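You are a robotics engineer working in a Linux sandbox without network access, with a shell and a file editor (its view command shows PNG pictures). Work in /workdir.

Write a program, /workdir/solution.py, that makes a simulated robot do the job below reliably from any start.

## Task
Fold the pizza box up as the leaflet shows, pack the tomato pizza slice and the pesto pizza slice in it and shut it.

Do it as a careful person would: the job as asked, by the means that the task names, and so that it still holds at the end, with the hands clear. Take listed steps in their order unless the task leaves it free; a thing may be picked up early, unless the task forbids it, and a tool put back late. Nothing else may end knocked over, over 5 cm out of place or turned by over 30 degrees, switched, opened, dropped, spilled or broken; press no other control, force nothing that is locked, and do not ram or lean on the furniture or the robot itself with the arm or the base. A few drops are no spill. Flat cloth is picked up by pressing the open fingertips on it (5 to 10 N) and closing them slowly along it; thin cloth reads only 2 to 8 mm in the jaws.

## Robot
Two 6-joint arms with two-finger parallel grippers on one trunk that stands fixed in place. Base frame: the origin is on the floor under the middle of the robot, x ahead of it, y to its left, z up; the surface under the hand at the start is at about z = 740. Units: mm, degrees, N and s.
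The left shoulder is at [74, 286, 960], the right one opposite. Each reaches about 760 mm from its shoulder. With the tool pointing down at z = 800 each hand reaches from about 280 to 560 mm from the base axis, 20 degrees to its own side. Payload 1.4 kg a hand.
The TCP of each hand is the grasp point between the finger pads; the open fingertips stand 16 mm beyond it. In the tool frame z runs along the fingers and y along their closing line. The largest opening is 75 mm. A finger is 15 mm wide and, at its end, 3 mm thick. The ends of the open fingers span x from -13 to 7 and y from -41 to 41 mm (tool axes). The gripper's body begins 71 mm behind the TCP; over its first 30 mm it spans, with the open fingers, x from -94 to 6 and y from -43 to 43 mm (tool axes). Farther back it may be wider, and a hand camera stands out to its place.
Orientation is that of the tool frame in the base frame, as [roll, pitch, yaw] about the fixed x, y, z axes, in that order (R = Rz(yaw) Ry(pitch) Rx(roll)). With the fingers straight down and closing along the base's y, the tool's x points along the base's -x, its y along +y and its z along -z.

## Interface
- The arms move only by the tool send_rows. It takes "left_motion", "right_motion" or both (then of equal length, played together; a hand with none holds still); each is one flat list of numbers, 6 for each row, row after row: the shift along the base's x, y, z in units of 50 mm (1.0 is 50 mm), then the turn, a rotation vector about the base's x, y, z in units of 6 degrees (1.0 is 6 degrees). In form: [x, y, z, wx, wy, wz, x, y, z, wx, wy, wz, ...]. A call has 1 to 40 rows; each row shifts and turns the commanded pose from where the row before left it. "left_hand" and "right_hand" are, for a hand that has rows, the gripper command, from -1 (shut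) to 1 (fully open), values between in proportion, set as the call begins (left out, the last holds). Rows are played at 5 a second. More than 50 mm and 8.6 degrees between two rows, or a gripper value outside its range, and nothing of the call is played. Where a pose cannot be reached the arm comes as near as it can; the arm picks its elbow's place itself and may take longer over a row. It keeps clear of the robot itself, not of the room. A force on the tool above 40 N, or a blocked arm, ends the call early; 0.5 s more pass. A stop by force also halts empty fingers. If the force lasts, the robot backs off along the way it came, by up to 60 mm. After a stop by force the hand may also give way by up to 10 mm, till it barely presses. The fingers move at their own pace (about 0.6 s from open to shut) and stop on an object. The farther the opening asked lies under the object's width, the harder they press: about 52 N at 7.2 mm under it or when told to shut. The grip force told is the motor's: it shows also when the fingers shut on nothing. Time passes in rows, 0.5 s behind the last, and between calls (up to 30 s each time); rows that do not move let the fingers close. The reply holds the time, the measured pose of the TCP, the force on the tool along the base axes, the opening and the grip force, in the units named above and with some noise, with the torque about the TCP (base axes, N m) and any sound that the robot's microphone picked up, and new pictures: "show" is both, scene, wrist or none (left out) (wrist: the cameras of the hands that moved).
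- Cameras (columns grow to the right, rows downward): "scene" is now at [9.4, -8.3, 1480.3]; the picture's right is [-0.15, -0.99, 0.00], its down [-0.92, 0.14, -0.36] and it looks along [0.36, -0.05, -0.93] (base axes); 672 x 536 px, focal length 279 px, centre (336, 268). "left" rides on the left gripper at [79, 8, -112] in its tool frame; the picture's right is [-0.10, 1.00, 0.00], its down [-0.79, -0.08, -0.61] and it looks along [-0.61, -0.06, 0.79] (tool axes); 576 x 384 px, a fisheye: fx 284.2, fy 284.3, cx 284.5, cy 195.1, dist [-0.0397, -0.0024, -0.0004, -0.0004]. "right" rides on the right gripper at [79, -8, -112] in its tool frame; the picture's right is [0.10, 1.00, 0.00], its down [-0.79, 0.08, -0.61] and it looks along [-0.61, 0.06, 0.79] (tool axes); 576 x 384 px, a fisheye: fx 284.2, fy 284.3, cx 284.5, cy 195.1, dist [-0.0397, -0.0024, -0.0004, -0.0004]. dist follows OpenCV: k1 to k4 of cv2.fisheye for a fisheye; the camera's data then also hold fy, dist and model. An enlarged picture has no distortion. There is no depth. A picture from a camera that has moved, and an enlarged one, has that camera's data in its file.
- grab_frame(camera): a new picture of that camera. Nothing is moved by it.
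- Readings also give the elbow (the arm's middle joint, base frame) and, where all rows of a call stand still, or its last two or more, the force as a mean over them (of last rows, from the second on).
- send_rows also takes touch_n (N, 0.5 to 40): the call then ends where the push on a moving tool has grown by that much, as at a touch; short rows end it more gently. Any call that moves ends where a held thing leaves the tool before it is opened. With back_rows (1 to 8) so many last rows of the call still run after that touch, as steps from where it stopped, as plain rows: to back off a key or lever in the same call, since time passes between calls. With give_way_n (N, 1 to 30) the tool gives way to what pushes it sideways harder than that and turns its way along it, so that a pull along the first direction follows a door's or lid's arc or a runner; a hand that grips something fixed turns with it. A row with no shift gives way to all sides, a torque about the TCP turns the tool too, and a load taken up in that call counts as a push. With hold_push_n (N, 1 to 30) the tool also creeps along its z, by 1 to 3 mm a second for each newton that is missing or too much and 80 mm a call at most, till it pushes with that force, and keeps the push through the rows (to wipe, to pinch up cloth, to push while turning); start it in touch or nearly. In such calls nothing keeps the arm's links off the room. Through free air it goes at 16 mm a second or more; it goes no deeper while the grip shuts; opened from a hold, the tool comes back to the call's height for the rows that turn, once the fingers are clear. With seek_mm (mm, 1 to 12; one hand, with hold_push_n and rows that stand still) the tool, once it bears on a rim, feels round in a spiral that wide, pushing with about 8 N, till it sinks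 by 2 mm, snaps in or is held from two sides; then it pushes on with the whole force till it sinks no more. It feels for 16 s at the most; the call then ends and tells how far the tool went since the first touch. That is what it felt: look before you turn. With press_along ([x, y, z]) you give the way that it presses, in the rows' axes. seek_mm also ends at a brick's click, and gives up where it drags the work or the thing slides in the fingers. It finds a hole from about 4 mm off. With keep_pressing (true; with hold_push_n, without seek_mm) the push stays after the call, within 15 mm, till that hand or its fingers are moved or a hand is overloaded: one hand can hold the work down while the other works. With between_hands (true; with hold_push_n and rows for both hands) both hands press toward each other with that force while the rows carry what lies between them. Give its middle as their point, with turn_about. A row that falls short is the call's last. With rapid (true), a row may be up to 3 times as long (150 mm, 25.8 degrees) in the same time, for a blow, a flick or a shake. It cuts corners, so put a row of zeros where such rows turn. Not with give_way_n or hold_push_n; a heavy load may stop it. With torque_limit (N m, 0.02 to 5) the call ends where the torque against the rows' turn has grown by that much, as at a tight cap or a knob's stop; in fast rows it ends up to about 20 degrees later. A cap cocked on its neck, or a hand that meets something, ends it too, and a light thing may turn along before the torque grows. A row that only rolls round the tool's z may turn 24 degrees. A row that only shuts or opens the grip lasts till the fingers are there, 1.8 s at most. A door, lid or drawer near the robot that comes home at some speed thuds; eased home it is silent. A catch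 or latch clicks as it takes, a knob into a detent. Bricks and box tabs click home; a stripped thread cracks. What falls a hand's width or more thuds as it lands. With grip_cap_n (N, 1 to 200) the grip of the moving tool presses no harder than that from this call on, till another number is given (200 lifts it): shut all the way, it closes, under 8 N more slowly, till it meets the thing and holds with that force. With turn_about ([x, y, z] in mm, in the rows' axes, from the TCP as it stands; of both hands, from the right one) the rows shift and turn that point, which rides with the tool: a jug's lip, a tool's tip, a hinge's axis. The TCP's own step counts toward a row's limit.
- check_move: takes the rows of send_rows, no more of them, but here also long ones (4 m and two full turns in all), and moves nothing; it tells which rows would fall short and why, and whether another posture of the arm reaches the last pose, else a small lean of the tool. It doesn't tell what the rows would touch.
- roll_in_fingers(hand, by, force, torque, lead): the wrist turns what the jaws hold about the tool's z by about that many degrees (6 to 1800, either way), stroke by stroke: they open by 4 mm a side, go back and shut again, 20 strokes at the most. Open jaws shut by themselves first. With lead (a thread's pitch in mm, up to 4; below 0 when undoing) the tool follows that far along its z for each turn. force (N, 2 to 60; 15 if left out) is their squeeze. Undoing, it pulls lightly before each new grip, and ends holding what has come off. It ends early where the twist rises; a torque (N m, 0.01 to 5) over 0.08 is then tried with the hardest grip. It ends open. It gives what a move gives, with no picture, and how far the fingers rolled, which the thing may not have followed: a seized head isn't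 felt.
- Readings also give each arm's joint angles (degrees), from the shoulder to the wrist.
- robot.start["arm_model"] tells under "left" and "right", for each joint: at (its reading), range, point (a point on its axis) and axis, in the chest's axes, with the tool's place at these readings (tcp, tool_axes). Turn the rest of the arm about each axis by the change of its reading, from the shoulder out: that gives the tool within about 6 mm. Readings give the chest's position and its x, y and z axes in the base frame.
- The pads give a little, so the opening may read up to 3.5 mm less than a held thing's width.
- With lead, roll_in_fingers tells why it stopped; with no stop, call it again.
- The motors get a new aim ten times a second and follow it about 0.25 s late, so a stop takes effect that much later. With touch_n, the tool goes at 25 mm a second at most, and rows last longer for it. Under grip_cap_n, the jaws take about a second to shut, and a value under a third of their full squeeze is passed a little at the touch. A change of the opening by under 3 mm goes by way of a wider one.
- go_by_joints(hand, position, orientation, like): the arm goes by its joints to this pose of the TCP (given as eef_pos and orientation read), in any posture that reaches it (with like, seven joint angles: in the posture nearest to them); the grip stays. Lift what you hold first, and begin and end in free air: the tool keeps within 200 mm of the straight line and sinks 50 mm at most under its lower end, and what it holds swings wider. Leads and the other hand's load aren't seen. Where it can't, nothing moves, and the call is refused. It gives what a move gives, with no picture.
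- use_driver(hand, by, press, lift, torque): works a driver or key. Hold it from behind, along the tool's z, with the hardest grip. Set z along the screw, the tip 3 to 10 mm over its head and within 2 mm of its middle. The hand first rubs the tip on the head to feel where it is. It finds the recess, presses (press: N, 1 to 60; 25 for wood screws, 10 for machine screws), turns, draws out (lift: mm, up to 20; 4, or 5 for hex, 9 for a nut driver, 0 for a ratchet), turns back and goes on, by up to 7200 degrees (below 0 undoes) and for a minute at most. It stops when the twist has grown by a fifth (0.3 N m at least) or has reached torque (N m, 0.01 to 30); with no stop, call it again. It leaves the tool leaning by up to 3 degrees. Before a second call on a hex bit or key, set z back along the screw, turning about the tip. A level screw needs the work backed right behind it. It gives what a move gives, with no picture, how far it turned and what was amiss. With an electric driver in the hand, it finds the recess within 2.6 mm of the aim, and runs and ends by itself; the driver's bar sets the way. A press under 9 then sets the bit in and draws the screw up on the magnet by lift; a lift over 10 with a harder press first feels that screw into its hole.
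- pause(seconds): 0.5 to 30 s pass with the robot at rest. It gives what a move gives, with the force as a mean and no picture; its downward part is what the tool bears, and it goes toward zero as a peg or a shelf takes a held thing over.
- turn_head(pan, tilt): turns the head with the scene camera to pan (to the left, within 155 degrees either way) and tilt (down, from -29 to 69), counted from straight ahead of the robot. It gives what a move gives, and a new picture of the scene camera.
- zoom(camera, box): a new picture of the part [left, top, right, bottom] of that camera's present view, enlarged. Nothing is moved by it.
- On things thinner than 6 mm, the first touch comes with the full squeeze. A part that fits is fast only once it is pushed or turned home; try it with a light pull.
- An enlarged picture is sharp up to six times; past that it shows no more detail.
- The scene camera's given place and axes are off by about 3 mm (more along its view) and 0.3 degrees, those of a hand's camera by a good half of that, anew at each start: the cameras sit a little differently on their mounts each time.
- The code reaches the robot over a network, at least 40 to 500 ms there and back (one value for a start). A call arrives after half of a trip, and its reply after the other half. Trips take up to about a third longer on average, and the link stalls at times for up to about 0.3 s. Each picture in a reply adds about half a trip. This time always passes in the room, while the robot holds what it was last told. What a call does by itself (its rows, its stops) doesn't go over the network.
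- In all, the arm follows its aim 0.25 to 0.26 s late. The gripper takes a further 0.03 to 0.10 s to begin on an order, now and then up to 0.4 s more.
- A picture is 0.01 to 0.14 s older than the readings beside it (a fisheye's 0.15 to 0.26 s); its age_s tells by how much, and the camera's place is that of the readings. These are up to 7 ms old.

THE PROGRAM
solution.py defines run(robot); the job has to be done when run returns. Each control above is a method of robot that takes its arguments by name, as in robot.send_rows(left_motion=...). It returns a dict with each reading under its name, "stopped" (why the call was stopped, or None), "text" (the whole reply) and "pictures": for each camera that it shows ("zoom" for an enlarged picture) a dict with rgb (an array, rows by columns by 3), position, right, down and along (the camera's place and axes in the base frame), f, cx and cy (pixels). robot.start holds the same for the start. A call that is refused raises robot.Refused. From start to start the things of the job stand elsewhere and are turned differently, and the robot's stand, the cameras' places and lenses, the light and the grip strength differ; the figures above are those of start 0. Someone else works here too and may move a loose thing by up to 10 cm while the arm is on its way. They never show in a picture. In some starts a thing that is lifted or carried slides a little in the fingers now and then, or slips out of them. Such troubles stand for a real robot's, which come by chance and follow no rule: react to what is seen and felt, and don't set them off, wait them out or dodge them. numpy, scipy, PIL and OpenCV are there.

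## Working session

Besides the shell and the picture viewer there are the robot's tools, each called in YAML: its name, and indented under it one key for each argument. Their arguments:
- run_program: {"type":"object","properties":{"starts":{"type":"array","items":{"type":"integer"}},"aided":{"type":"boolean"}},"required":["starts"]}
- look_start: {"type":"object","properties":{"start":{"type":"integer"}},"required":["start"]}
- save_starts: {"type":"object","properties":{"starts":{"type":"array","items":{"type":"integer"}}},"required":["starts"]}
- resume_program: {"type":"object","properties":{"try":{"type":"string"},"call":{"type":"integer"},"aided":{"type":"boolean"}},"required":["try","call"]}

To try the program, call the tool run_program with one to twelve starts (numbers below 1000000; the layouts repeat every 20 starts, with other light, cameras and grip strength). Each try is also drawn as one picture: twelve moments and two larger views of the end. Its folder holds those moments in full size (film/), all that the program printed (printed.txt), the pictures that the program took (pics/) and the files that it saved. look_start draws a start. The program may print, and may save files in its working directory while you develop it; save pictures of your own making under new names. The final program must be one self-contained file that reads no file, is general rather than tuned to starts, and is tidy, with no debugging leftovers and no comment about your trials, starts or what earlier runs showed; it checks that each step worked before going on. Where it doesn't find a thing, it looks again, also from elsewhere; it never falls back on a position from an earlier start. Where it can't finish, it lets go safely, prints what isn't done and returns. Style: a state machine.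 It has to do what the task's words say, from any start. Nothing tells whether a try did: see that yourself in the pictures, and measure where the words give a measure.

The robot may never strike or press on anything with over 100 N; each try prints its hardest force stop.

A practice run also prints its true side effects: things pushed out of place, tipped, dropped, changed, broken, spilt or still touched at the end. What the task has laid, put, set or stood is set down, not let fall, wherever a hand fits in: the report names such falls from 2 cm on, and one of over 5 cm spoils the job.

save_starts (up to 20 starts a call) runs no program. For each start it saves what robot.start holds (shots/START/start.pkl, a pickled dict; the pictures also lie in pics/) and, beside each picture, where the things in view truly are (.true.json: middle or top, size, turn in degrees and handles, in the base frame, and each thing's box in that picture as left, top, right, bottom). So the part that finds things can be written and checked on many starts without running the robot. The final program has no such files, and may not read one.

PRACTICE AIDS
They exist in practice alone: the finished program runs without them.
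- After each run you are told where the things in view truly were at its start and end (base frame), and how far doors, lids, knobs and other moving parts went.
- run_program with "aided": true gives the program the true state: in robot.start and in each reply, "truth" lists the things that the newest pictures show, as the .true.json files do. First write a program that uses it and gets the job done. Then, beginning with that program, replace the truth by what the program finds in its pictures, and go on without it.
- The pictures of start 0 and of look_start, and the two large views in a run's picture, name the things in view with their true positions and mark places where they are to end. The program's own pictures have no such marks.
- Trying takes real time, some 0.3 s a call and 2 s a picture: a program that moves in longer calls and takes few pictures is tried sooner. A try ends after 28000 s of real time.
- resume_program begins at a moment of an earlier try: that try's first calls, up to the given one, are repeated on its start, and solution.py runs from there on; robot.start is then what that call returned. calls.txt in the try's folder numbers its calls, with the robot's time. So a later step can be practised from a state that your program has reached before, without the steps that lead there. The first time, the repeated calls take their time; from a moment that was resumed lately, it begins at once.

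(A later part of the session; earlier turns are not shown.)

```bash
cd /workdir; cat src/g_places.py src/h_folds.py
```

```text
# --------------------------------------------------------------------------- placing the box for a step

HANDY = (345, 100, 0)
SPOTS = sorted((flat(HANDY[0] + x, HANDY[1] + y, HANDY[2] + yaw) for x in range(-75, 121, 15)
                for y in range(-100, 201, 20) for yaw in range(-40, 41, 10)), key=lambda f: apart(f, flat(*HANDY)))
GOOD, FAIR = 7, 3
PLATFORM_FRONT, PLATFORM_TOP = 160, 870


class Planner(Body):
    """Picks the hand and its posture for a step, and moves the box to where the step is easy.

    A role maps each option, a tuple that begins with a hand, to its poses in the box frame.
    Options are listed from the most to the least liked.
    """

    def ease(self, hand, pose):
        """Room to spare at a pose, in degrees of joint travel or the like of it."""
        chain = self.arms[hand].chain
        q, ease = chain.inverse(pose)
        if ease < 0:
            return ease
        points = Frame(pose.R, pose.t)(HAND)
        ease = min(ease, 30) if not self.room.hits(points) else -5
        if pose.push is not None:
            angles, distance = chain.give(q, pose)
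            ease = min(ease, chain.margin(q + angles), (MOST_GIVE + 25 - distance) / 5)
            points = np.r_[points, chain.forward(q + angles)[0](HAND)]
        return min(ease, np.maximum(points[:, 0] - PLATFORM_FRONT, points[:, 2] - PLATFORM_TOP).min())

    def choose(self, box, role, least=-99):
        """The most liked option that is easy with the box at a place, or else the easiest."""
        best = least, None
        for option, poses in role.items():
            ease = GOOD
            for pose in poses:
                ease = min(ease, self.ease(option[0], placed(box, pose)))
                if ease <= best[0]:
                    break
            else:
                best = ease, option
            if best[0] >= GOOD:
                break
        return best

    def best_spot(self, roles):
        box, edges = self.belief.box, self.belief.edges()[::4]
        touching, best = self.room.hits(box(edges)), (-3, box)
        for spot in SPOTS:
            spot = Frame(spot.R, spot.t + Z * box.t[2])
            if not self.room.holds(spot) or self.room.hits(spot(edges)):
                continue
            ease = GOOD
            for role in roles:
                if ease > best[0]:
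                    ease = min(ease, self.choose(spot, role, best[0])[0])
            if ease > best[0] and all(self.room.hits(between(box, spot, share)(edges)) <= touching
                                      for share in (0.2, 0.4, 0.6, 0.8)):
                best = ease, spot
            if best[0] >= GOOD:
                break
        return best

    def arrange(self, *roles, leeway=50):
        """Moves the box if need be, parks the idle hand and returns an option for each role."""
        for attempt in range(5):
            ease, spot = self.best_spot(roles)
            eases, options = zip(*(self.choose(self.belief.box, role) for role in roles))
            if min(eases) >= max(0, min(FAIR, ease - 1)) and (apart(self.belief.box, spot) < leeway or attempt > 1):
                self.park(*set(HANDS) - {option[0] for option in options})
                return options if len(roles) > 1 else options[0]
            if ease < 0:
                break
            self.shift_box(spot)
        raise Trouble('no place is found for the box where the hands reach')

    def shift_box(self, goal):
        """Slides the box, held by a side wall or, if none stands, by pressing on its floor."""
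        walls = [sign for sign, name in ((-1, 'side-'), (1, 'side+')) if self.belief.angle(name) > 70]
        if walls:
            grips = {(hand, x, yaw, lean): Pose(down(yaw, lean), vec(81.5 * x, -25, 25))
                     for lean in (0, 15, -15) for hand in HANDS for x in walls for yaw in (90, -90)}
        else:
            grips = {(hand, yaw, lean): Pose(down(yaw, lean), vec(0, 30, 3 + 6 * abs(sin(lean))))
                     for lean in (0, 15, -15) for hand in HANDS for yaw in (90, -90)}
            grips.update({(hand, yaw): Pose(down(yaw), vec(0, 30, 3)) for hand in HANDS for yaw in (0, 180)})
        box = self.belief.box
        for share in (1, 0.6, 0.3):
            end = between(box, goal, share)
            ease, option = self.choose(box, {option: [raised(pose, 50), pose, placed(box.inverse() * end, pose)]
                                             for option, pose in grips.items()})
            if ease >= FAIR:
                break
        if ease < 0:
            raise Trouble('the box is out of reach')
        hand, pose = option[0], grips[option]
        self.park(*set(HANDS) - {hand})
        self.approach(hand, raised(pose, 50), 28 if walls else OPEN)
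        (self.carry if walls else self.drag)(hand, pose, self.belief.box, end)
        self.lift_off(hand)
        self.belief.x[:3] = *end.t[:2], self.belief.x[2] + bearing(*(self.belief.box.R.T @ end.R)[:2, 0])
        self.belief.loosen(PLACE, [12, 12, 4, 0])
        self.look(hand)

    def carry(self, hand, pose, box, end):
        self.do(hand, box, raised(pose, 25), pose, step=12)
        self.do(hand, box, pose, width=0, still=2)
        self.do(hand, HOME, *(placed(between(box, end, share), pose) for share in (0.25, 0.5, 0.75, 1)),
                step=10, angle=3)
        self.do(hand, end, pose, width=26, still=1)

    def drag(self, hand, pose, box, end, press=10):
        self.do(hand, box, raised(pose, 20), raised(pose, -1), pose._replace(push=-Z * press), step=12)
        goal = placed(end, pose)
        push = unit(goal.t - box(pose.t)) * press * 0.45 - Z * press
        self.do(hand, HOME, *(placed(between(box, end, share), pose)._replace(push=push)
                              for share in (0.2, 0.4, 0.6, 0.8, 1)), step=8, angle=2)
        aim = goal.t
        for _ in range(3):
            miss = (goal.t - self.here(hand).t) * (1, 1, 0)
            if np.linalg.norm(miss) < 5:
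                break
            aim = aim + miss
            self.do(hand, HOME, Pose(goal.R, aim, push), step=8)
        self.do(hand, HOME, self.here(hand)._replace(push=-Z * press))

# --------------------------------------------------------------------------- folding

LENGTH = {'side': 36.5, 'wing': 29.0, 'flap': 28.6, 'top': 40.3}
STROKE_PRESS, STROKE_PULL, STROKE_ROLL = 22, 3.5, 24
ROLL_IN = [(70, 1, -35, 0), (64, 14, -35, 0), (56, 30, -35, 0), (44, 44, -35, 0), (28, 54, -35, 36),
           (12, 59, -35, 36), (-3, 60, -35, 36), (-14, 57, -30, 36), (-22, 51, -20, 36),
           (-26, 44, -10, 36), (-27, 35, 0, 36), (-26, 26, 0, 36), (-24, 18, 0, 36)]


class Grasp(namedtuple('Grasp', 'hand flip pitch')):
    """Hand poses with the jaws across a crease.

    In a crease's frame the origin is on the hinge, +x points to the panel that is folded and
    +z up. A positive roll leans the hand the way the panel folds.
    """

    def axes(self, roll):
        return turn(-Y, roll) @ turn(X, self.pitch) @ down(-90 * self.flip)

    def at(self, x, z, roll, width, push=None):
        """The inner fingertip at a point."""
        heel = 6 * abs(sin(self.pitch))
        return Pose(self.axes(roll), vec(x + width / 2 * cos(roll), 0, z + heel + width / 2 * sin(roll)), push)

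    def astride(self, x, width, roll, height=0.0, push=None, share=1.0):
        """The inner fingertip over the card, or pushing on it with a share of the push."""
        pose = self.at(x, HALF + height + 3 * sin(max(roll, 0)), roll, width, push)
        return pose._replace(at=-self.flip * Y * width / 2 * share)


def grasps(hands, *pitches):
    return [Grasp(hand, flip, pitch) for pitch in (0, *pitches) for hand in hands for flip in (1, -1)]


def outer_face(radius, angle):
    """A point on the underside of a folded panel, from the top of the card at its hinge."""
    return vec(radius * cos(angle) + HALF * sin(angle), radius * sin(angle) - HALF * cos(angle) - HALF)


def stance(length, angle):
    """The inner fingertip's place and the roll at which open jaws just span a panel's edge."""
    edge = outer_face(length, angle)
    depth = min(20, edge[1] + 3)
    inner = max(-50, edge[0] - math.sqrt(70 ** 2 + depth ** 2 - edge[1] ** 2))
    way = edge - (inner, 0)
    roll = bearing(*way) - math.degrees(math.asin(depth / np.linalg.norm(way)))
    return inner, roll - 0.5 if angle < 15 else max(roll, 0)


class Folder(Planner):
    """Makes the folds."""

    def crease(self, name, along=0):
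        """A crease's frame in the box frame."""
        panel = PANELS[name]
        axes = np.array([np.cross(Z, panel.axis), -panel.axis, Z]).T
        return self.belief.panel(panel.parent) * Frame(axes, panel.hinge - panel.axis * along)

    def tilt(self, name):
        """How far a panel's free edge has come up."""
        return self.belief.angle(name) + (name == 'top') * 0.83 * self.belief.angle('inner')

    def fold(self, name, wanted, least, goal=None, hold=0):
        """Strokes a panel until it stays up; card springs back, so it is bent on to a goal."""
        for count in range(12):
            angle = self.tilt(name)
            if angle >= least:
                return
            bent = self.stroke(name, goal, hold, (0, 12, -12)[count % 3] * (angle < 10))
            if bent and angle > wanted - 25:
                goal = min(170, goal + min(12, (wanted - self.tilt(name)) / 0.6))
        raise Trouble('the %s does not stay up' % name)

    def stroke(self, name, goal, hold, along):
        """One finger holds the card down inside the crease, the other draws the panel's edge up."""
        length = LENGTH[name.strip('+-')]
        inner, roll = stance(length, self.tilt(name))
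        push = vec(-STROKE_PULL, 0, -STROKE_PRESS)
        grasp = self.arrange({g: [placed(self.crease(name, along), pose) for pose in (
            g.astride(inner, 40, STROKE_ROLL, 0, push, 1.4), g.astride(inner, OPEN, roll, 0, push),
            g.astride(inner, OPEN, roll, 45))] for g in grasps(HANDS, -10, 10)})
        hand = grasp.hand
        self.approach(hand, placed(self.crease(name, along), grasp.astride(inner, OPEN, roll, 45)), OPEN)
        inner, roll = stance(length, self.tilt(name))
        self.look(hand, self.do(hand, self.belief.box * self.crease(name, along),
                                grasp.astride(inner, OPEN, roll, 8), step=12, still=2, show='wrist'))
        site, angle = self.belief.box * self.crease(name, along), self.tilt(name)
        try:
            bent = self.draw_up(grasp, site, length, angle, goal, hold)
        except Trouble:
            bent = False
            self.do(hand, HOME, self.here(hand), width=self.arms[hand].width + 15, cap=200)
        here = self.here(hand, site)
        self.do(hand, site, raised(here, 4), raised(here, 14), step=12)
        reply = self.do(hand, site, grasp.astride(inner, OPEN, roll, 45), width=OPEN, step=12, still=2, show='wrist')
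        self.belief.loosen(PLACE, [10, 10, 3, 0])
        self.belief.unsettle([child for child in CREASES if PANELS[child].parent == name], 8)
        if name == 'top':
            self.belief.unsettle([name], 5)
        else:
            self.belief.expect(name, max(angle, 0.6 * (goal - 15)) if bent else angle + 12, 16)
        self.look(hand, reply)
        return bent

    def draw_up(self, grasp, site, length, angle, goal, hold):
        """The stroke itself. Returns whether it has bent the panel on to the goal."""
        hand, arm = grasp.hand, self.arms[grasp.hand]
        inner, roll = stance(length, angle)
        low, first, trim = angle < 15, angle < 10 or not goal, np.zeros(3)

        def pressing(width, press, share, pull=STROKE_PULL):
            push = vec(-pull, 0, -STROKE_PRESS * press) + trim * press
            return grasp.astride(inner, width, roll, 0, push, share)

        self.do(hand, site, grasp.astride(inner, OPEN, roll, -1), pressing(OPEN, 0.7, 0.6 if low else 1, 0), step=5)
        self.do(hand, site, pressing(71, 0.85, 0.7 if low else 1, STROKE_PULL / 2), width=58, cap=5, still=2, step=5)
        if angle < 4:
            inner = max(inner, (site.inverse() * self.belief.tool(hand))(-grasp.flip * Y * arm.width / 2)[0])
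        pose = pressing(arm.width, 0.9, 0.85 if low else 1)
        self.do(hand, site, pose, step=6)
        trim = np.clip((pose.push - site.R.T @ arm.pushing()) * (1, 0, 1), -4, 4)
        end = outer_face(0.78 * length, goal or 0) - (inner, 0)
        self.do(hand, site, pressing(arm.width, 1, 0.9 if low else 1), still=2, step=5,
                width=length + 4 if first else np.linalg.norm(end), cap=15 if angle < 10 else 13.5)
        for roll in (9, 19) if first else (14, STROKE_ROLL):
            self.do(hand, site, pressing(arm.width - 1, 1, 1.4), angle=3, step=8)
            if first and arm.squeeze < 3:
                break
        bent = not first and arm.width < max(np.linalg.norm(end), -inner) + 4
        if bent:
            self.do(hand, site, pressing(arm.width - 2, 1, 1.2), cap=22, angle=3, step=4, still=2)
            roll = min(STROKE_ROLL, bearing(*end))
            self.do(hand, site, pressing(np.linalg.norm(end), 0.8, 0.7, STROKE_PULL / 2), angle=3, step=4, still=1)
            self.pause(hold)
        self.do(hand, site, pressing(arm.width, 0.5, 1, 0), step=8)
        width = min(OPEN, arm.width + 25)
        self.do(hand, site, pressing(width, 0.2, 1, 0), width=width, cap=200, step=6)
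        return bent

    def fold_ear(self, name):
        """Pinches an ear from above and turns it well past square about its upright crease."""
        side, end = (1 if name[-1] == '+' else -1), (1 if name.startswith('back') else -1)
        corner, goal = flat(81.5 * side, 83.2 * end, 90 * end), 150

        def at(yaw, angle, z=24, out=0, push=None):
            return placed(corner * flat(0, 0, angle * side * end), Pose(down(yaw), vec(31, -out * side * end, z), push))

        angle = self.belief.angle(name)
        hand, yaw = self.arrange({(hand, yaw): [at(yaw, a) for a in np.linspace(goal, angle, 6)] + [at(yaw, angle, 60)]
                                  for hand in HANDS for yaw in (0, 180)})
        self.approach(hand, at(yaw, angle, 58), 36)
        box, angle, out = self.belief.box, self.belief.angle(name), 26 * cos(self.belief.angle('side' + name[-1]))
        self.do(hand, box, at(yaw, angle, 48, out), at(yaw, angle, 24, out), step=12)
        self.do(hand, box, at(yaw, angle), width=0, still=2)
        self.do(hand, box, *(at(yaw, a, push=-Z * 5) for a in np.linspace(angle, goal, 20)[1:]), angle=8.5)
        self.pause(15)
        self.do(hand, box, *(at(yaw, a, push=-Z * 2) for a in np.linspace(goal, 100, 7)[1:]), angle=8.5)
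        self.do(hand, HOME, self.here(hand), width=24)
        self.lift_off(hand, 50)
        self.belief.loosen(PLACE, [10, 10, 3, 0])
        self.belief.expect(name, 87, 16)
        self.look(hand)
        if self.belief.angle(name) < 60:
            raise Trouble('the %s does not stay in' % name)
        self.belief.expect(name, 87, 3)

    def roll_front(self):
        """Sweeps the front wall up, rolls its top over the ears and squeezes the inner wall in."""
        middle, crease = flat(0, 35, -90, HALF), self.crease('front')
        holder, grasp = self.arrange(
            {g: [placed(middle, g.astride(0, 0, 20, 0, -Z * 20)), placed(middle, g.astride(0, 0, 20, 70))]
             for g in grasps(['left'], -10, 10)},
            {g: [placed(crease, g.at(*point)) for point in [(-26, 1, 0, 28), (92, 2, -35, 0)] + ROLL_IN[::3]]
             for g in grasps(['right'], -10, 10, -20, 20)}, leeway=30)
        self.park('right')
        self.approach('left', placed(middle, holder.astride(0, 0, 20, 70)), 0)
        self.do('left', self.belief.box * middle, holder.astride(0, 0, 20, -1), holder.astride(0, 0, 20, 0, -Z * 20))
        self.approach('right', placed(crease, grasp.at(92, 45, -35, 0)), 0)
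        site, arm = self.belief.box * crease, self.arms['right']
        self.do('right', site, grasp.at(88, 2, -35, 0), grasp.at(72, 1, -35, 0), step=8)
        for point in ROLL_IN:
            push = site.R.T @ arm.pushing() * (1, 0, 1)
            push *= min(1, 14 / np.linalg.norm(push))
            self.do('right', site, grasp.at(*point, push), width=point[3], step=6, angle=4)
        self.do('right', site, grasp.at(-26, 15, 0, 28, -Z * 5), width=28, still=1, step=4)
        self.do('right', site, grasp.at(-26, 1.5, 0, 28, -Z * 8), step=3)
        self.do('right', site, grasp.at(-26, 4, 0, 28, 0 * Z), step=3)
        self.do('right', site, grasp.at(-8, 4, 0, 10, -Z), width=0, still=4, step=3)
        thickness = arm.width
        self.do('right', site, grasp.at(-8, 4, 0, 10, -Z), cap=6, still=3)
        self.do('right', site, grasp.at(-8, 1.5, 0, 10, -Z * 12), step=2, still=1)
        self.do('right', site, grasp.at(-10, 4, 0, 16, -Z), width=18, cap=200, still=1)
        self.do('right', HOME, self.here('right'), width=30)
        self.lift_off('right', 60)
        self.lift_off('left', 70)
        if not 4 < thickness < 12:
            raise Trouble('the front wall has not rolled in')
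        for name, angle in (('front', 90), ('top', 78), ('inner', 100)):
            self.belief.expect(name, angle, 3)
        self.belief.loosen(PLACE, [4, 4, 1, 0])
        self.look('right')

    def press_front(self):
        """Presses on the front wall's top until its tabs click into the slots."""
        def at(yaw, lean, z, press=None):
            return Pose(down(yaw, lean), vec(0, -81, z), None if press is None else -Z * press)

        hand, *way = self.arrange({(hand, yaw, lean): [at(yaw, lean, 40, 18), at(yaw, lean, 65)]
                                   for lean in (0, -10, 10) for hand in HANDS[::-1] for yaw in (90, -90)})
        self.approach(hand, at(*way, 65), 66)
        box = self.belief.box
        self.do(hand, box, at(*way, 52), step=8)
        self.reach(box, tries=2, **{hand: [at(*way, 44)]})
        for press in (10, 18, 24):
            self.do(hand, box, at(*way, 40, press), step=3)
            if press > 10 and self.heard.count('click') > 1:
                break
        self.do(hand, box, at(*way, 41, 0), step=6)
        self.lift_off(hand, 30)
        if self.heard.count('click') < 2:
            raise Trouble('the tabs have not clicked home')
        for name in ('front', 'top', 'inner'):
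            self.belief.expect(name, 90, 1)
```

```bash
cd /workdir; cat src/i_lid.py src/j_pack.py src/k_job.py; cat dev/trace.py dev/dbg.py; cat L V; cat t/look.py
```

```text
# --------------------------------------------------------------------------- the lid

LID = 163.2


def on_lid(back, lid, along, depth):
    """A point along the lid from its crease, and some depth toward its inside."""
    return vec(0, 86.6 + 37.1 * cos(back) + along * cos(back + lid) - depth * sin(back + lid),
               HALF + 37.1 * sin(back) + along * sin(back + lid) + depth * cos(back + lid))


def behind_edge(back, gap=0):
    """Open jaws with the front finger behind the far edge of the lid, still flat with the back wall."""
    axes, forward = down(0, 12), vec(0, -cos(12), sin(12))
    return Pose(axes, on_lid(back, 0, LID, -HALF) + axes @ Z * 25 - forward * (7 + gap + OPEN / 2))


def on_top(back, lid, along, press=2):
    """Open jaws with the front fingertip on the outside of the lid."""
    slope, axes, forward = 180 - back - lid, down(0, 22), vec(0, -cos(22), sin(22))
    tip = on_lid(back, lid, along, -HALF - 3 * max(0, sin(slope - 22)))
    return Pose(axes, tip - forward * OPEN / 2, vec(0, -sin(slope), -cos(slope)) * press, axes.T @ forward * OPEN / 2)


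def over_back(y, z, lean, press=None):
    """Open jaws with the rear fingertip behind the back wall and the front one on the lid."""
    axes, forward = down(0, lean), vec(0, -cos(lean), sin(lean))
    return Pose(axes, vec(0, y, z) + forward * OPEN / 2, None if press is None else -Z * press,
                axes.T @ forward * OPEN / 2)


def before_front(y, z, lean=-20, press=None):
    return Pose(down(0, lean), vec(0, y, z), None if press is None else -Z * press)


class Closer(Folder):
    """Raises the back wall and shuts the lid."""

    def raise_back(self):
        """One hand holds the floor down; the other swings the lid up by its wing."""
        def holding(yaw, z, press=None):
            return Pose(down(yaw, -30), vec(25, 4, 3 + z), None if press is None else -Z * press)

        def pinching(back, depth=14):
            lid = min(5, 0.6 * back) if back > 45 else 0.1 * back
            return Pose(down(-90, 20 - 0.24 * (back + lid)), on_lid(back, lid, 122, depth) - 75.5 * X)

        start = max(0, self.belief.angle('back'))
        (_, yaw), _ = self.arrange({('right', yaw): [holding(yaw, 0, 17), holding(yaw, 55)] for yaw in (0, 180)},
                                   {('left',): [pinching(back) for back in (0, 45, 88)]}, leeway=25)
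        self.park('left')
        self.approach('right', holding(yaw, 55), 0)
        self.do('right', self.belief.box, holding(yaw, -1), step=10)
        self.do('right', self.belief.box, holding(yaw, 0, 17), step=6)
        self.approach('left', pinching(start, 55), 30)
        box, start = self.belief.box, max(0, self.belief.angle('back'))
        self.do('left', box, pinching(start, 40), pinching(start), step=10)
        self.do('left', box, pinching(start), width=0, still=2)
        self.do('left', box, *map(pinching, np.linspace(start, 88, 17)), cap=12, step=12, angle=4)
        self.pause(15)
        self.do('left', box, *map(pinching, (80, 70, 60, 53)), step=12, angle=4)
        here = self.here('left')
        self.do('left', HOME, here, width=30, cap=200)
        self.do('left', HOME, drawn_back(here, 70))
        self.belief.expect('back', 37, 16)
        self.belief.unsettle(['lid', 'wing-'], 5)
        self.belief.loosen(PLACE, [5, 5, 2, 0])
        self.lift_off('right', 70)
        self.look('left')
        if self.belief.angle('back') < 25:
            raise Trouble('the back wall does not stay up')

    def lower_lid(self):
        """The left hand swings the lid down against the right one, which stands before the box."""
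        back, lid = self.belief.angle('back'), self.belief.angle('lid')
        fresh = lid < 25
        start = behind_edge(back, 22) if fresh else placed(flat(0, 30, 0), on_top(back, lid, 80))._replace(push=None)
        self.arrange({('right',): [before_front(-91, HALF, -30, 12), before_front(-110, 50, -30),
                                   before_front(-72, 48)]},
                     {('left',): [over_back(88, 22, 20, 18), over_back(97, 21, 28), on_top(90, 2, 130),
                                  raised(start, 75), start]}, leeway=25)
        self.park('left')
        self.approach('right', before_front(-110, 55, -30), 0, self.belief.box.t[2] + 70)
        self.do('right', self.belief.box, before_front(-102, 7, -30), before_front(-91, 0.5, -30), step=10)
        self.do('right', self.belief.box, before_front(-91, HALF, -30, 12), step=6)
        self.approach('left', raised(start, 75), OPEN, self.floor() + 20)
        box = self.belief.box
        self.do('left', box, start, step=15)
        if fresh:
            self.do('left', box, *map(behind_edge, np.linspace(back, 75, 5)), step=12, angle=3)
            way = [(90, 2, 130), (90, 10, 90)] + [(90, angle, 64) for angle in (20, 30, 40, 50, 60, 70, 76)]
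        else:
            way = np.linspace((back, lid, 80), (90, 76, 64), 7)
        self.do('left', box, *(on_top(*point) for point in way), step=10, angle=3)

    def tuck_flap(self):
        """The right hand pushes the flap in behind the front wall as the left presses the lid home."""
        box = self.belief.box
        self.reach(box, left=[over_back(97, 21, 28)])
        self.reach(box, left=[over_back(89, 21, 28)])
        self.do('right', box, before_front(-100, 6), before_front(-110, 30), before_front(-110, 52), step=8)
        self.reach(box, right=[before_front(-100, 52)])
        self.reach(box, left=[over_back(88, 21, 28)], right=[before_front(-85, 48), before_front(-72, 48)])
        for lean, press in ((23, 6), (20, 12), (20, 18)):
            self.reach(box, 1, left=[over_back(88, 22, lean, press)], right=[before_front(-73, 45)])
        self.reach(box, 1, left=[over_back(88, 22, 18, 10)], right=[before_front(-90, 48), before_front(-110, 70)])
        self.reach(box, 1, left=[over_back(88, 22, 13, 8)])
        self.pause(20)
        self.lift_off('right', 40)
        self.arms['left'].trim = np.zeros(6)
        clear = placed(flat(0, 8, 0, 4), self.here('left', box))
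        self.do('left', box, clear, step=3)
        self.do('left', box, raised(clear, 20), step=5)
        self.do('left', box, placed(flat(0, 40, 0, 50), clear), placed(flat(0, 100, 0, 110), clear))

# --------------------------------------------------------------------------- the slices


class Packer(Closer):
    def pack(self, name):
        pass

# --------------------------------------------------------------------------- the job

EARS = ('back ear-', 'back ear+', 'front ear-', 'front ear+')
VIEWS = ((0, 62), (20, 62), (-20, 55))
State = namedtuple('State', 'words creases')
STATES = {
    'side_walls': State('the side walls are not up', ('side-', 'side+')),
    'ears': State('the ears are not folded in', EARS),
    'front_wall': State('the front wall is not rolled in', ('front', 'top', 'inner')),
    'tabs': State('the tabs are not in their slots', ()),
    'lid_edges': State('the wings and the flap of the lid are not folded', ('wing-', 'wing+', 'flap')),
    'back_wall': State('the back wall is not up', ('back', 'lid')),
    'slices': State('the slices are not both packed', ()),
    'shut': State('the lid is not shut', ('back', 'lid')),
}


class Job(Packer):
    """The state machine. Each state does one step, checks it and returns the next state."""

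    def run(self):
        self.pending, state, setbacks = 'side_walls', 'survey', Counter()
        while state != 'done':
            self.pending = state if state in STATES else self.pending
            try:
                state = getattr(self, state)()
            except (Trouble, self.robot.Refused) as trouble:
                print('%s: %s' % (state, trouble))
                setbacks[self.pending] += 1
                if state == 'give_up':
                    break
                state = 'recover' if setbacks[self.pending] <= 6 else 'give_up'

    def let_go(self):
        for hand, arm in self.arms.items():
            if self.here(hand).t[2] < self.floor() + 15:
                arm.trim = np.zeros(6)
                self.do(hand, HOME, arm.chain.nearest(self.here(hand)), step=6)
                self.do(hand, HOME, width=arm.width + 14, cap=200, still=2)
                self.lift_off(hand, 60)

    def recover(self):
        self.let_go()
        self.belief.unsettle(STATES[self.pending].creases, 20)
        self.belief.loosen(PLACE, [15, 15, 5, 0])
        return 'survey'

    def give_up(self):
        names = list(STATES)
        print('Not done: %s.' % '; '.join(STATES[name].words for name in names[names.index(self.pending):]))
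        self.let_go()
        return 'done'

    def survey(self):
        self.park(*HANDS)
        for pan, tilt in VIEWS:
            picture = Picture(self.take(self.robot.turn_head(pan=pan, tilt=tilt))['pictures']['scene'])
            if self.room and self.belief.update('scene', picture) or self.belief.find('scene', picture, HANDY):
                self.room = Room(self.belief, picture)
                return self.pending
        raise Trouble('the box is not found')

    def side_walls(self):
        for name in ('side-', 'side+'):
            self.fold(name, wanted=89, least=83, goal=148, hold=20)
        return 'ears'

    def ears(self):
        for name in EARS:
            if self.belief.angle(name) < 60:
                self.fold_ear(name)
        return 'front_wall'

    def front_wall(self):
        if self.belief.angle('front') < 15:
            self.fold('top', wanted=20, least=14)
        self.roll_front()
        return 'tabs'

    def tabs(self):
        self.press_front()
        return 'lid_edges'

    def lid_edges(self):
        for name in ('wing-', 'wing+'):
            self.fold(name, wanted=96, least=89, goal=162, hold=8)
        self.fold('flap', wanted=57, least=49, goal=105)
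        return 'back_wall'

    def back_wall(self):
        self.raise_back()
        return 'slices'

    def slices(self):
        return 'shut'

    def shut(self):
        self.lower_lid()
        self.tuck_flap()
        self.belief.expect('back', 88, 16)
        self.belief.expect('lid', 92, 16)
        self.belief.expect('flap', 85, 5)
        self.belief.loosen(PLACE, [10, 10, 3, 0])
        self.look('left')
        self.park(*HANDS)
        return 'done'


def run(robot):
    Job(robot).run()
# dev tracing
_take,_look,_arr,_stroke,_shift=Body.take,Body.look,Planner.arrange,Folder.stroke,Planner.shift_box
import sys as _sys
VERB=open('verb.txt','w'); LAST={}
def where():
    f=_sys._getframe(2); out=[]
    while f and len(out)<1:
        if f.f_code.co_name not in('take','send','move','do','reach','pause','look','approach','lift_off','park','tk','lk'): out.append('%s:%d'%(f.f_code.co_name,f.f_lineno))
        f=f.f_back
    return out[0]
def tk(s,r):
    _take(s,r); LAST['r']=r if r.get('truth') else LAST.get('r',r); I=s.belief.box.inverse(); o=''
    for h,a in s.arms.items():
        t=I*s.belief.tool(h)
        if t.t[2]<205: o+=' %s%s w%.1f g%.0f F%s'%(h[0],t.t.round().astype(int),a.width,a.squeeze,(I.R@a.pushing()).round().astype(int))
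    VERB.write('%d %s%s %s\n'%(s.robot.n,where(),o,tstr(r) if r.get('truth') else '')); VERB.flush(); return r
def diff(s):
    r=LAST['r']; b=truth(r).get('box')
    if not b: return ''
    return 'd(%.0f,%.0f,%.0f) '%tuple(s.belief.x[:3]-(b['centre'][:2]+[b['yaw']]))+' '.join('%s %d/%d'%(SH(n),round(s.belief.angle(n)),round(a)) for n,a in sorted(tangles(r).items()) if abs(a-s.belief.angle(n))>5)
_upd=Belief.update
def upd(B,name,pic):
    pre=(B.x.copy(),B.P.copy(),freeze(B.palettes),freeze(B.arms)); f=_upd(B,name,pic); n=JOB.robot.n
    pickle.dump((name,pre,LAST['r'].get('truth')),open('look_%d.pkl'%n,'wb'))
    VERB.write('   LOOK %s %s %s\n'%(name,f and '%d/%d'%(f.agree.sum(),f.judged.sum()),diff(JOB))); return f
Belief.update=upd
def arr(s,*roles,**k):
    t=time.time(); o=_arr(s,*roles,**k); VERB.write('   ARRANGE %s at %s %.1fs\n'%(o,s.belief.x[:3],time.time()-t)); LAST['o']=o; return o
def shift(s,goal):
    b=s.belief.x[:3].copy(); _shift(s,goal); log(s.robot.n,'shift',b.round().astype(int),'goal',goal.t[:2],round(bearing(*goal.R[:2,0])),'->',s.belief.x[:3].round().astype(int))
def strk(s,name,goal,hold,along):
    a=s.tilt(name); r=_stroke(s,name,goal,hold,along); T=tangles(LAST['r'])
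    log(s.robot.n,'stroke',name,tuple(LAST['o']),'%d->%d'%(a,s.tilt(name)),'true',round(T.get(name,-99)),(round(T.get('inner',-99)) if name=='top' else ''),'bent %d'%goal if r else '',s.belief.x[:3].round().astype(int),diff(s)); return r
Body.take,Planner.arrange,Folder.stroke,Planner.shift_box=tk,arr,strk,shift
def staged(name):
    f=getattr(Job,name)
    def g(s):
        if name in STATES:
            r=s.robot; s.robot=None; room=s.room; s.room=None; pickle.dump((r.n,LAST['r'].get('time_s'),freeze(s),room and {k:(v.astype(np.uint16) if isinstance(v,np.ndarray) else v) for k,v in room.__dict__.items()}),open('cp_%s_%d.pkl'%(name,r.n),'wb')); s.robot=r; s.room=room
        if name==STOP_AT: return 'done'
        try: r=f(s)
        except Exception as e:
            import traceback
            log(s.robot.n,'TROUBLE in',name,[x.name+':%d'%x.lineno for x in traceback.extract_tb(e.__traceback__) if x.name not in('g','do','move','send','arr','strk')][-3:],str(e)[:150]); raise
        log(s.robot.n,'==',name,'t=%d'%LAST['r'].get('time_s',0),tstr(LAST['r'],STATES[name].creases or ['top'] if name in STATES else ['xx']),diff(s)); return r
    setattr(Job,name,g)
for _n in list(STATES)+['survey','recover']: staged(_n)
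def run(robot):
    global JOB
    LAST['r']=robot.start
    if CHECKPOINT:
        import zlib
        cps=pickle.loads(zlib.decompress(base64.b64decode(CHECKPOINT))); q=np.array(robot.start['left_joint angles'])[JOINTS]
        def far(c): return sum(np.abs(thaw(c[1][2]).arms[h].q-np.array(robot.start[h+'_joint angles'])[JOINTS]).sum() for h in HANDS)
        state,(n,t,st,room)=min(cps,key=far); JOB=thaw(st); JOB.robot=Spy(robot,n); JOB.belief.arms=JOB.arms; JOB.room=Room.__new__(Room); JOB.room.__dict__.update(room)
        JOB.survey=lambda:(JOB.__dict__.pop('survey'),state)[1]
    else: JOB=Job(Spy(robot))
    JOB.run()
import pickle, base64, io, time
T0=time.time(); CALLS=open('calltimes.txt','w')
np.set_printoptions(precision=1,suppress=True,linewidth=200)
_log=open('log.txt','w')
def log(*a):
    _log.write(' '.join(str(x) for x in a)+'\n'); _log.flush()
TN={'right side':'side+','left side':'side-','right front ear':'front ear+','left front ear':'front ear-','right back ear':'back ear+','left back ear':'back ear-','front wall':'front','wall top':'top','inner wall':'inner','back wall':'back','lid':'lid','right lid wing':'wing+','left lid wing':'wing-','lid flap':'flap'}
SH=lambda n:n.replace('front ear','fe').replace('back ear','be')
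def truth(r): return {t['name'].replace('pizza box ','').replace('pizza box','box'):t for t in r.get('truth',[])}
def tangles(r): return {TN[n]:t['now'] for n,t in truth(r).items() if n in TN}
def tstr(r,only=None):
    b=truth(r).get('box')
    return ('T(%d,%d,%d,%d,%d) '%(*b['centre'][:2],b['centre'][2]-741,b['yaw'],b['tilt']) if b else 'T ')+' '.join('%s=%d'%(SH(n),round(a)) for n,a in sorted(tangles(r).items()) if abs(a)>1.5 and (not only or any(o in n for o in only)))
def bstr(B,only=None): return 'B(%.0f,%.0f,%.1f) '%tuple(B.x[:3])+' '.join('%s=%d'%(SH(n),round(B.angle(n))) for n in sorted(CREASES) if abs(B.angle(n))>1.5 and (not only or any(o in n for o in only)))
class Spy:
    """counts calls, logs notes"""
    def __init__(s,robot,n=0): s.r=robot; s.start=robot.start; s.Refused=robot.Refused; s.n=n
    def __getattr__(s,name):
        def call(**k):
            t=time.time(); r=getattr(s.r,name)(**k); s.n+=1; CALLS.write('%d %s at %.1f took %.1f sim %.1f pics %d\n'%(s.n,name,t-T0,time.time()-t,r.get('time_s',0),len(r.get('pictures') or {}))); CALLS.flush()
            if name!='check_move':
              for l in r['text'].split('\n'):
                if not l.startswith(('time_s','left_','right_','chest','head pan','left joints allow','right joints allow','stops so far')) and name!='zoom': log('  NOTE',s.n,l[:200])
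            return r
        return call
def overlay(B,name,pic,fit=None):
    im=cv2.resize(pic.data['rgb'],None,fx=2,fy=2,interpolation=cv2.INTER_CUBIC); x=B.x if fit is None else fit.x
    idx,own,al,asd,fac,ont=B.outline(name,pic,x)
    if len(idx):
      pts=B.linearise(name,pic,x,idx,own,np.zeros(2))[2]; u=pic.project(B.camera(name,pic,x)[0].inverse()(pts))
      good=set(fit.index[fit.agree]) if fit else set()
      for i,p,o in zip(idx,u,ont): cv2.circle(im,(int(p[0]*2+1),int(p[1]*2+1)),2,(0,0,255) if i in good else (255,0,0) if o else (255,0,255),-1)
    return im
def save(job,tag):
    r=job.robot; job.robot=None; rep=job.__dict__.pop('reply',None); job.__dict__.pop('picture',None)
    pickle.dump((r.n,freeze(job)),open('cp_%s.pkl'%tag,'wb')); job.robot=r; job.reply=rep; log('== checkpoint',tag,'call',r.n)
def freeze(o):
    if isinstance(o,(Frame,Pose)): return ('@',type(o).__name__,[freeze(v) for v in o])
    if isinstance(o,np.ndarray): return ('#',o.tolist())
    if isinstance(o,np.generic): return o.item()
    if isinstance(o,dict): return {k:freeze(v) for k,v in o.items()}
    if isinstance(o,list): return [freeze(v) for v in o]
    if isinstance(o,tuple) and hasattr(o,'_fields'): return ('@',type(o).__name__,[freeze(v) for v in o])
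    if hasattr(o,'__dict__') and type(o).__name__ in globals(): return ('$',type(o).__name__,freeze(o.__dict__))
    return o
def thaw(o):
    if isinstance(o,tuple) and o and isinstance(o[0],str):
        if o[0]=='@': return globals()[o[1]](*[thaw(v) for v in o[2]])
        if o[0]=='#': return np.array(o[1])
        if o[0]=='$':
            c=globals()[o[1]]; r=c.__new__(c); r.__dict__.update(thaw(o[2])); return r
    if isinstance(o,dict): return {k:thaw(v) for k,v in o.items()}
    if isinstance(o,list): return [thaw(v) for v in o]
    return o
def restore(robot):
    n,st=pickle.loads(base64.b64decode(CHECKPOINT)); job=thaw(st); job.robot=Spy(robot,n); job.belief.arms=job.arms; job.reply=robot.start
    return job
for d in $(ls -d runs/*|tail -${1:-1}); do echo "=== $d"; cat $d/log.txt; done
# V run from to
awk -v a=$2 -v b=$3 '/^[0-9]/{n=$1} n>=a&&n<=b' runs/$1/verb.txt | sed 's/[fb]e[+-]=-\?[0-9]* \?//g; s/Grasp(hand=//; s/flip=//; s/pitch=//' | sed "${4:-s/xxx//}" | cut -c1-170
exec(open('/workdir/dev/off.py').read())
def replay(run,n):
    d='/workdir/runs/%s/'%run; name,(x,P,pal,arms),T=pickle.load(open(d+'look_%d.pkl'%n,'rb'))
    pic=Picture(loadpic([f for k in (0,1,-1) for f in glob.glob(d+'pics/%03d_%s.png'%(n+k,name))][0])); B=Belief.__new__(Belief); B.x,B.P,B.palettes,B.arms=x,P,thaw(pal),thaw(arms)
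    return B,name,pic,dict(truth=T or [])
if __name__=='__main__' and len(sys.argv)>1 and sys.argv[0].endswith('look.py'):
    ims=[]
    for a in sys.argv[1:]:
        run,n=a.split(':'); B,name,pic,T=replay(run,int(n)); print(a,name,bstr(B),'|',tstr(T),B.palettes[name].__dict__)
        im0=overlay(B,name,pic); f=B.fit(name,pic); print('  first',f.agree.sum(),f.judged.sum()); g=B.update(name,pic); print('  after',g and (g.agree.sum(),g.judged.sum()),bstr(B))
        ims.append(np.hstack([cv2.resize(i,(691,461),interpolation=cv2.INTER_AREA) for i in (im0,overlay(B,name,pic,g or f))]))
    Image.fromarray(np.vstack(ims)).save('/tmp/a.png')
```

```bash
cd /workdir; sh V 068_start2 425 482 's/side.=[0-9]* \?//g; s/front=[0-9]* \?//; s/inner=[0-9]* \?//; s/top=[0-9]* \?//'; ls runs/068_start2 runs/068_start2/film; cat dev/off.py; cat mont.py
```

```text
425 draw_up:1221 l[ -1 280  16] w68.6 g0 F[-1 -2 -5] T(333,107,0,1,0) flap=50 wing+=93 wing-=87
426 stroke:1178 l[  1 282  29] w68.8 g0 F[-1 -2  2] T(333,107,1,1,0) flap=50 wing+=93 wing-=87
427 stroke:1179 l[  4 285  50] w74.8 g0 F[ 0 -1  2] T(333,107,1,1,0) flap=50 wing+=93 wing-=87
   LOOK left 183/191 d(6,3,0) be+ 81/88 be- 69/87
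   ARRANGE (('right', 0), ('left',)) at [338.5 110.1   1. ] 0.0s
428 raise_back:1360 T(333,107,1,1,0) flap=50 wing+=93 wing-=87
429 raise_back:1361 r[22  4 56] w0.3 g40 F[0 0 0] T(333,107,1,1,0) wing+=93
   LOOK right 192/202 d(10,0,-0) be- 69/87
430 raise_back:1362 r[24  5  3] w0.3 g40 F[ 0  0 -1] T(334,107,0,1,0) wing+=93
431 raise_back:1363 r[24  0 -3] w0.3 g40 F[  0   0 -16] T(334,107,0,1,0) wing+=93
432 raise_back:1364 l[-74 244  53] w30.4 g0 F[-1  0  2] r[24  0 -3] w0.3 g40 F[  0   0 -16] T(334,107,0,1,0) flap=50 wing-=87
   LOOK left 215/229 d(7,0,-0) 
433 raise_back:1366 l[-74 247  13] w30.4 g0 F[-1  0  1] r[25  0 -3] w0.3 g39 F[  0   0 -16] T(334,107,0,1,0) flap=50 wing-=87
434 raise_back:1367 l[-75 247  13] w2.1 g55 F[-1  0  0] r[25  0 -3] w0.3 g40 F[  0   0 -16] T(334,107,0,1,0) flap=50 wing-=89
435 raise_back:1368 l[-78  81 154] w2.7 g15 F[-2 -4 11] r[25  0 -3] w0.3 g40 F[  0   0 -16] T(334,107,0,1,0) back=83 flap=47 lid=2 wing-=90
436 raise_back:1369 l[-78  81 154] w2.5 g14 F[-1 -4 11] r[25  0 -3] w0.3 g40 F[  0   0 -16] T(334,107,0,1,0) back=83 flap=47 lid=2 wing-=90
437 raise_back:1370 l[-79 154 138] w2.8 g15 F[0 2 6] r[25  0 -2] w0.3 g40 F[  0  -1 -16] T(334,107,0,1,0) back=54 flap=47 lid=5 wing-=89
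438 raise_back:1372 l[-78 156 136] w29.7 g0 F[-1  0  5] r[25  0 -2] w0.3 g40 F[  0   0 -16] T(334,107,0,1,0) back=38 flap=47 wing-=88
439 raise_back:1373 l[-78 166 205] w29.7 g0 F[-1  0  7] r[25  0 -2] w0.3 g40 F[  0   0 -16] T(334,107,0,1,0) back=38 flap=47 wing-=88
440 raise_back:1377 r[27 -2 66] w0.3 g40 F[ 0 -1  1] T(333,106,0,1,0) back=38 flap=47 wing-=88
441 raise_back:1378 r[27 -2 66] w0.3 g40 F[ 0 -1  1] T(333,106,0,1,0) back=38 flap=47 wing-=88
   LOOK left 200/204 d(5,2,0) be- 66/88 fe- 84/89
442 shift_box:1054 T(333,106,0,1,0) back=38 flap=47 wing+=93 wing-=88
443 shift_box:1055 l[-82 -22  69] w28.3 g0 F[-1  0  6] T(333,106,0,1,0) back=38 wing-=88
   LOOK left 120/122 d(6,2,0) be+ 84/89 be- 66/88 fe- 84/89
444 carry:1063 l[-81 -23  21] w28.3 g0 F[-1  0  4] T(333,106,0,1,0) back=38 wing-=88
445 carry:1064 l[-81 -23  21] w2.2 g56 F[-1  0  4] T(330,107,1,2,0) back=37 wing-=88
446 carry:1065 l[-57 -44  21] w2.2 g56 F[-1  0  5] T(353,97,1,11,0) back=37 wing-=88
447 carry:1067 l[-56 -45  21] w26.1 g0 F[-1  0  5] T(353,97,0,11,0) back=37 wing-=88
448 shift_box:1057 l[-55 -43  75] w26.1 g0 F[-1 -1  6] T(353,97,0,11,0) back=37 wing-=88
449 shift_box:1060 l[-80 -23  75] w26.1 g0 F[-1  0  6] T(353,97,0,11,0) back=37 wing-=88
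   LOOK left 123/150 d(5,-2,-0) be+ 84/89 be- 66/88 fe- 84/89
   ARRANGE (('right',), ('left',)) at [358.2  95.   10.6] 15.6s
450 lower_lid:1391 T(353,97,0,11,0) back=37 flap=47 wing+=93 wing-=88
451 lower_lid:1392 r[  -2 -109   55] w0.3 g40 F[0 0 0] T(353,97,0,11,0) back=37 flap=47 
   LOOK right 173/174 d(8,3,0) be- 67/88 fe- 84/89
452 lower_lid:1393 r[ -1 -91   1] w0.3 g40 F[ 0  0 -1] T(353,97,0,11,0) back=37 flap=47 
453 lower_lid:1394 r[ -1 -94  -4] w0.3 g39 F[  0  -1 -10] T(353,97,0,11,0) back=37 flap=47 
454 lower_lid:1395 l[  1 310 152] w74.5 g0 F[ 0 -1  2] r[ -1 -93  -4] w0.3 g40 F[  0  -1 -10] T(353,97,0,11,0) flap=47 wing+=93 wing-=88
   LOOK left 245/267 d(6,4,0) fe- 84/89 top 92/86
455 lower_lid:1397 l[  2 311  77] w74.5 g0 F[0 0 1] r[ -1 -94  -3] w0.3 g40 F[  0  -1 -10] T(353,97,0,11,0) flap=47 wing+=93 wing-=88
456 lower_lid:1399 l[  1 180 159] w74.5 g0 F[0 0 5] r[ -1 -94  -3] w0.3 g40 F[  0  -1 -10] T(353,95,1,11,0) flap=50 lid=5 wing+=93 wing-=88
457 lower_lid:1403 l[ 6 62 41] w74.8 g1 F[-1  0 -1] r[  0 -94  -3] w0.3 g39 F[  0  -1 -10] T(353,95,0,11,0) back=91 flap=50 lid=74 wing+=93 wing-=88
458 tuck_flap:1408 l[ 4 60 41] w74.8 g1 F[0 1 1] r[  0 -94  -3] w0.3 g40 F[  0  -1 -10] T(353,95,0,11,0) back=90 flap=50 lid=72 wing+=93 wing-=88
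459 tuck_flap:1408 l[ 4 63 40] w74.8 g1 F[-1  0  0] r[  0 -94  -3] w0.3 g40 F[  0  -1 -10] T(353,95,0,11,0) back=89 flap=50 lid=71 wing+=93 wing-=88
460 tuck_flap:1408 l[ 2 63 39] w74.8 g0 F[-1  1  0] r[  0 -94  -3] w0.3 g40 F[  0  -1 -10] T(353,95,0,11,0) back=89 flap=50 lid=72 wing+=93 wing-=88
461 tuck_flap:1409 l[ 0 63 36] w74.8 g0 F[-1  0 -1] r[  0 -94  -3] w0.3 g39 F[  0  -1 -10] T(352,95,0,11,0) back=91 flap=50 lid=74 wing+=93 wing-=88
462 tuck_flap:1409 l[-4 58 35] w74.8 g0 F[-1  0  2] r[  0 -94  -3] w0.3 g40 F[  0  -1 -10] T(351,95,0,12,0) back=91 flap=50 lid=77 wing+=93 wing-=88
463 tuck_flap:1409 l[-3 58 36] w74.7 g0 F[0 0 2] r[  0 -94  -3] w0.3 g40 F[  0  -1 -10] T(351,95,0,12,0) back=91 flap=50 lid=75 wing+=93 wing-=88
464 tuck_flap:1410 l[-4 58 36] w74.8 g0 F[0 0 2] r[  -1 -112   50] w0.3 g40 F[ 0 -1  2] T(351,95,0,12,0) back=91 flap=50 lid=75 wing+=93 wing-=88
465 tuck_flap:1411 l[-4 58 36] w74.8 g0 F[0 0 2] r[   0 -104   53] w0.3 g40 F[0 0 0] T(352,95,0,12,0) back=91 flap=50 lid=75 wing+=93 wing-=88
466 tuck_flap:1411 l[-4 58 36] w74.8 g0 F[0 0 2] r[   0 -100   51] w0.3 g40 F[0 0 0] T(352,95,0,12,0) back=91 flap=50 lid=75 wing+=93 wing-=88
467 tuck_flap:1412 l[-4 58 36] w74.7 g0 F[0 0 2] r[ -2 -82  43] w0.3 g40 F[0 2 0] T(351,95,0,11,0) back=90 flap=79 lid=76 wing+=93 wing-=88
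468 tuck_flap:1412 l[-3 57 38] w74.8 g0 F[ 0 -1  1] r[ -3 -74  44] w0.3 g40 F[0 3 1] T(351,96,0,11,0) back=89 flap=88 lid=76 wing+=93 wing-=88
469 tuck_flap:1412 l[-3 56 39] w74.7 g0 F[ 1 -2  1] r[ -3 -74  44] w0.3 g40 F[0 3 2] T(352,97,0,11,0) back=88 flap=90 lid=76 wing+=93 wing-=88
470 tuck_flap:1414 l[-3 58 38] w74.9 g1 F[  0  -2 -10] r[ -2 -74  44] w0.3 g39 F[0 3 2] T(352,97,0,11,0) back=90 flap=91 lid=74 wing+=93 wing-=88
471 tuck_flap:1414 l[-3 57 37] w74.9 g1 F[ -1  -2 -17] r[ -2 -77  42] w0.3 g40 F[0 4 3] T(352,97,0,11,0) back=91 flap=87 lid=76 wing+=93 wing-=88
472 tuck_flap:1414 l[-3 59 34] w74.9 g2 F[ -1  -1 -22] r[ -2 -77  42] w0.3 g40 F[0 3 3] T(352,98,0,11,0) back=89 flap=88 lid=80 wing+=93 wing-=88
473 tuck_flap:1415 l[-1 59 28] w74.8 g0 F[-1  0 -8] r[  3 -91  72] w0.3 g40 F[0 0 1] T(353,99,0,11,0) back=91 flap=31 lid=86 wing+=93 wing-=88
474 tuck_flap:1416 l[-1 59 30] w74.5 g0 F[-1 -1 -9] r[  3 -91  72] w0.3 g40 F[0 0 1] T(353,99,0,11,0) back=91 flap=26 lid=87 wing+=93 wing-=88
475 tuck_flap:1417 l[-1 59 30] w74.6 g0 F[-1 -1 -9] r[  3 -92  72] w0.3 g40 F[0 0 1] T(353,97,0,11,0) back=91 flap=26 lid=87 wing+=93 wing-=88
476 tuck_flap:1418 l[-1 59 30] w74.6 g0 F[-1 -1 -8] r[  1 -92 111] w0.3 g40 F[ 0 -1  1] T(353,97,0,11,0) back=91 flap=26 lid=87 wing+=93 wing-=88
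477 tuck_flap:1421 l[ 0 63 34] w74.7 g0 F[0 2 3] r[  1 -92 111] w0.3 g40 F[ 0 -1  2] T(353,101,0,11,0) back=87 flap=39 lid=89 wing+=93 wing-=88
478 tuck_flap:1422 l[ 0 69 53] w74.5 g0 F[0 0 3] r[  1 -92 111] w0.3 g40 F[ 0 -1  1] T(353,101,0,11,0) back=83 flap=40 lid=78 wing+=93 wing-=88
479 tuck_flap:1423 l[ -1 168 141] w74.5 g0 F[0 1 6] r[  1 -91 111] w0.3 g40 F[ 0 -1  1] T(353,99,0,11,0) back=53 flap=40 lid=54 wing+=93 wing-=88
480 shut:1537 l[ -1 168 141] w74.5 g0 F[0 1 6] r[  1 -91 111] w0.3 g40 F[ 0 -1  1] T(353,99,0,11,0) back=53 flap=40 lid=54 wing+=93 wing-=88
   LOOK left 163/238 d(3,8,0) back 60/53 flap 83/40 top 92/86
481 shut:1538 r[  3 -98 111] w0.3 g40 F[ 0 -1  1] T(353,99,0,11,0) flap=40 lid=54 wing+=93 wing-=88
482 shut:1538 T(353,99,0,11,0) back=53 flap=40 lid=54 wing+=93 wing-=88
runs/068_start2:
calls.txt
calltimes.txt
cp_back_wall_427.pkl
cp_ears_131.pkl
cp_front_wall_183.pkl
cp_lid_edges_291.pkl
cp_shut_441.pkl
cp_side_walls_3.pkl
cp_side_walls_43.pkl
cp_slices_441.pkl
cp_tabs_274.pkl
film
film.png
log.txt
look_104.pkl
look_105.pkl
look_106.pkl
look_116.pkl
look_117.pkl
look_118.pkl
look_12.pkl
look_13.pkl
look_131.pkl
look_133.pkl
look_139.pkl
look_14.pkl
look_140.pkl
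look_148.pkl
look_149.pkl
look_157.pkl
look_158.pkl
look_166.pkl
look_167.pkl
look_173.pkl
look_175.pkl
look_183.pkl
look_184.pkl
look_185.pkl
look_195.pkl
look_196.pkl
look_197.pkl
look_208.pkl
look_209.pkl
look_215.pkl
look_216.pkl
look_217.pkl
look_227.pkl
look_228.pkl
look_229.pkl
look_239.pkl
look_24.pkl
look_240.pkl
look_246.pkl
look_247.pkl
look_249.pkl
look_25.pkl
look_26.pkl
look_274.pkl
look_276.pkl
look_282.pkl
look_284.pkl
look_293.pkl
look_294.pkl
look_3.pkl
look_303.pkl
look_304.pkl
look_305.pkl
look_314.pkl
look_315.pkl
look_316.pkl
look_325.pkl
look_326.pkl
look_327.pkl
look_336.pkl
look_337.pkl
look_338.pkl
look_348.pkl
look_349.pkl
look_350.pkl
look_36.pkl
look_363.pkl
look_364.pkl
look_365.pkl
look_37.pkl
look_374.pkl
look_375.pkl
look_376.pkl
look_386.pkl
look_387.pkl
look_388.pkl
look_4.pkl
look_401.pkl
look_402.pkl
look_403.pkl
look_413.pkl
look_414.pkl
look_415.pkl
look_427.pkl
look_429.pkl
look_43.pkl
look_432.pkl
look_44.pkl
look_441.pkl
look_443.pkl
look_449.pkl
look_45.pkl
look_451.pkl
look_454.pkl
look_480.pkl
look_58.pkl
look_59.pkl
look_65.pkl
look_66.pkl
look_67.pkl
look_80.pkl
look_81.pkl
look_82.pkl
look_92.pkl
look_93.pkl
look_94.pkl
pics
printed.txt
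solution.py
verb.txt

runs/068_start2/film:
00_0s.png
01_33s.png
02_69s.png
03_106s.png
04_190s.png
05_266s.png
06_396s.png
07_572s.png
08_787s.png
09_921s.png
10_1085s.png
11_1217s.png
import glob,os,json,sys,time
CHECKPOINT=None
exec(''.join(open(f).read()+'\n' for f in sorted(glob.glob('/workdir/src/*.py'))))
os.chdir('/tmp'); exec(open('/workdir/dev/dbg.py').read()); os.chdir('/workdir')
from PIL import Image
def loadpic(f):
    d=json.load(open(f[:-4]+'.json')); d['rgb']=np.array(Image.open(f).convert('RGB')); return d
import sys
from PIL import Image, ImageDraw
def mont(files,out,cols=2,scale=1.0,label=True):
    ims=[Image.open(f).convert('RGB') for f in files]
    w=max(i.width for i in ims);h=max(i.height for i in ims)
    w=int(w*scale);h=int(h*scale)
    rows=(len(ims)+cols-1)//cols
    W=Image.new('RGB',(w*cols,h*rows))
    for j,im in enumerate(ims):
        im=im.resize((int(im.width*scale),int(im.height*scale)),Image.LANCZOS)
        if label:
            d=ImageDraw.Draw(im); d.rectangle([0,0,150,12],fill=(0,0,0)); d.text((2,0),files[j].split('/')[-1],fill=(255,255,0))
        W.paste(im,((j%cols)*w,(j//cols)*h))
    W.save(out)
if __name__=='__main__':
    mont(sys.argv[4:],sys.argv[1],int(sys.argv[2]),float(sys.argv[3]))
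```

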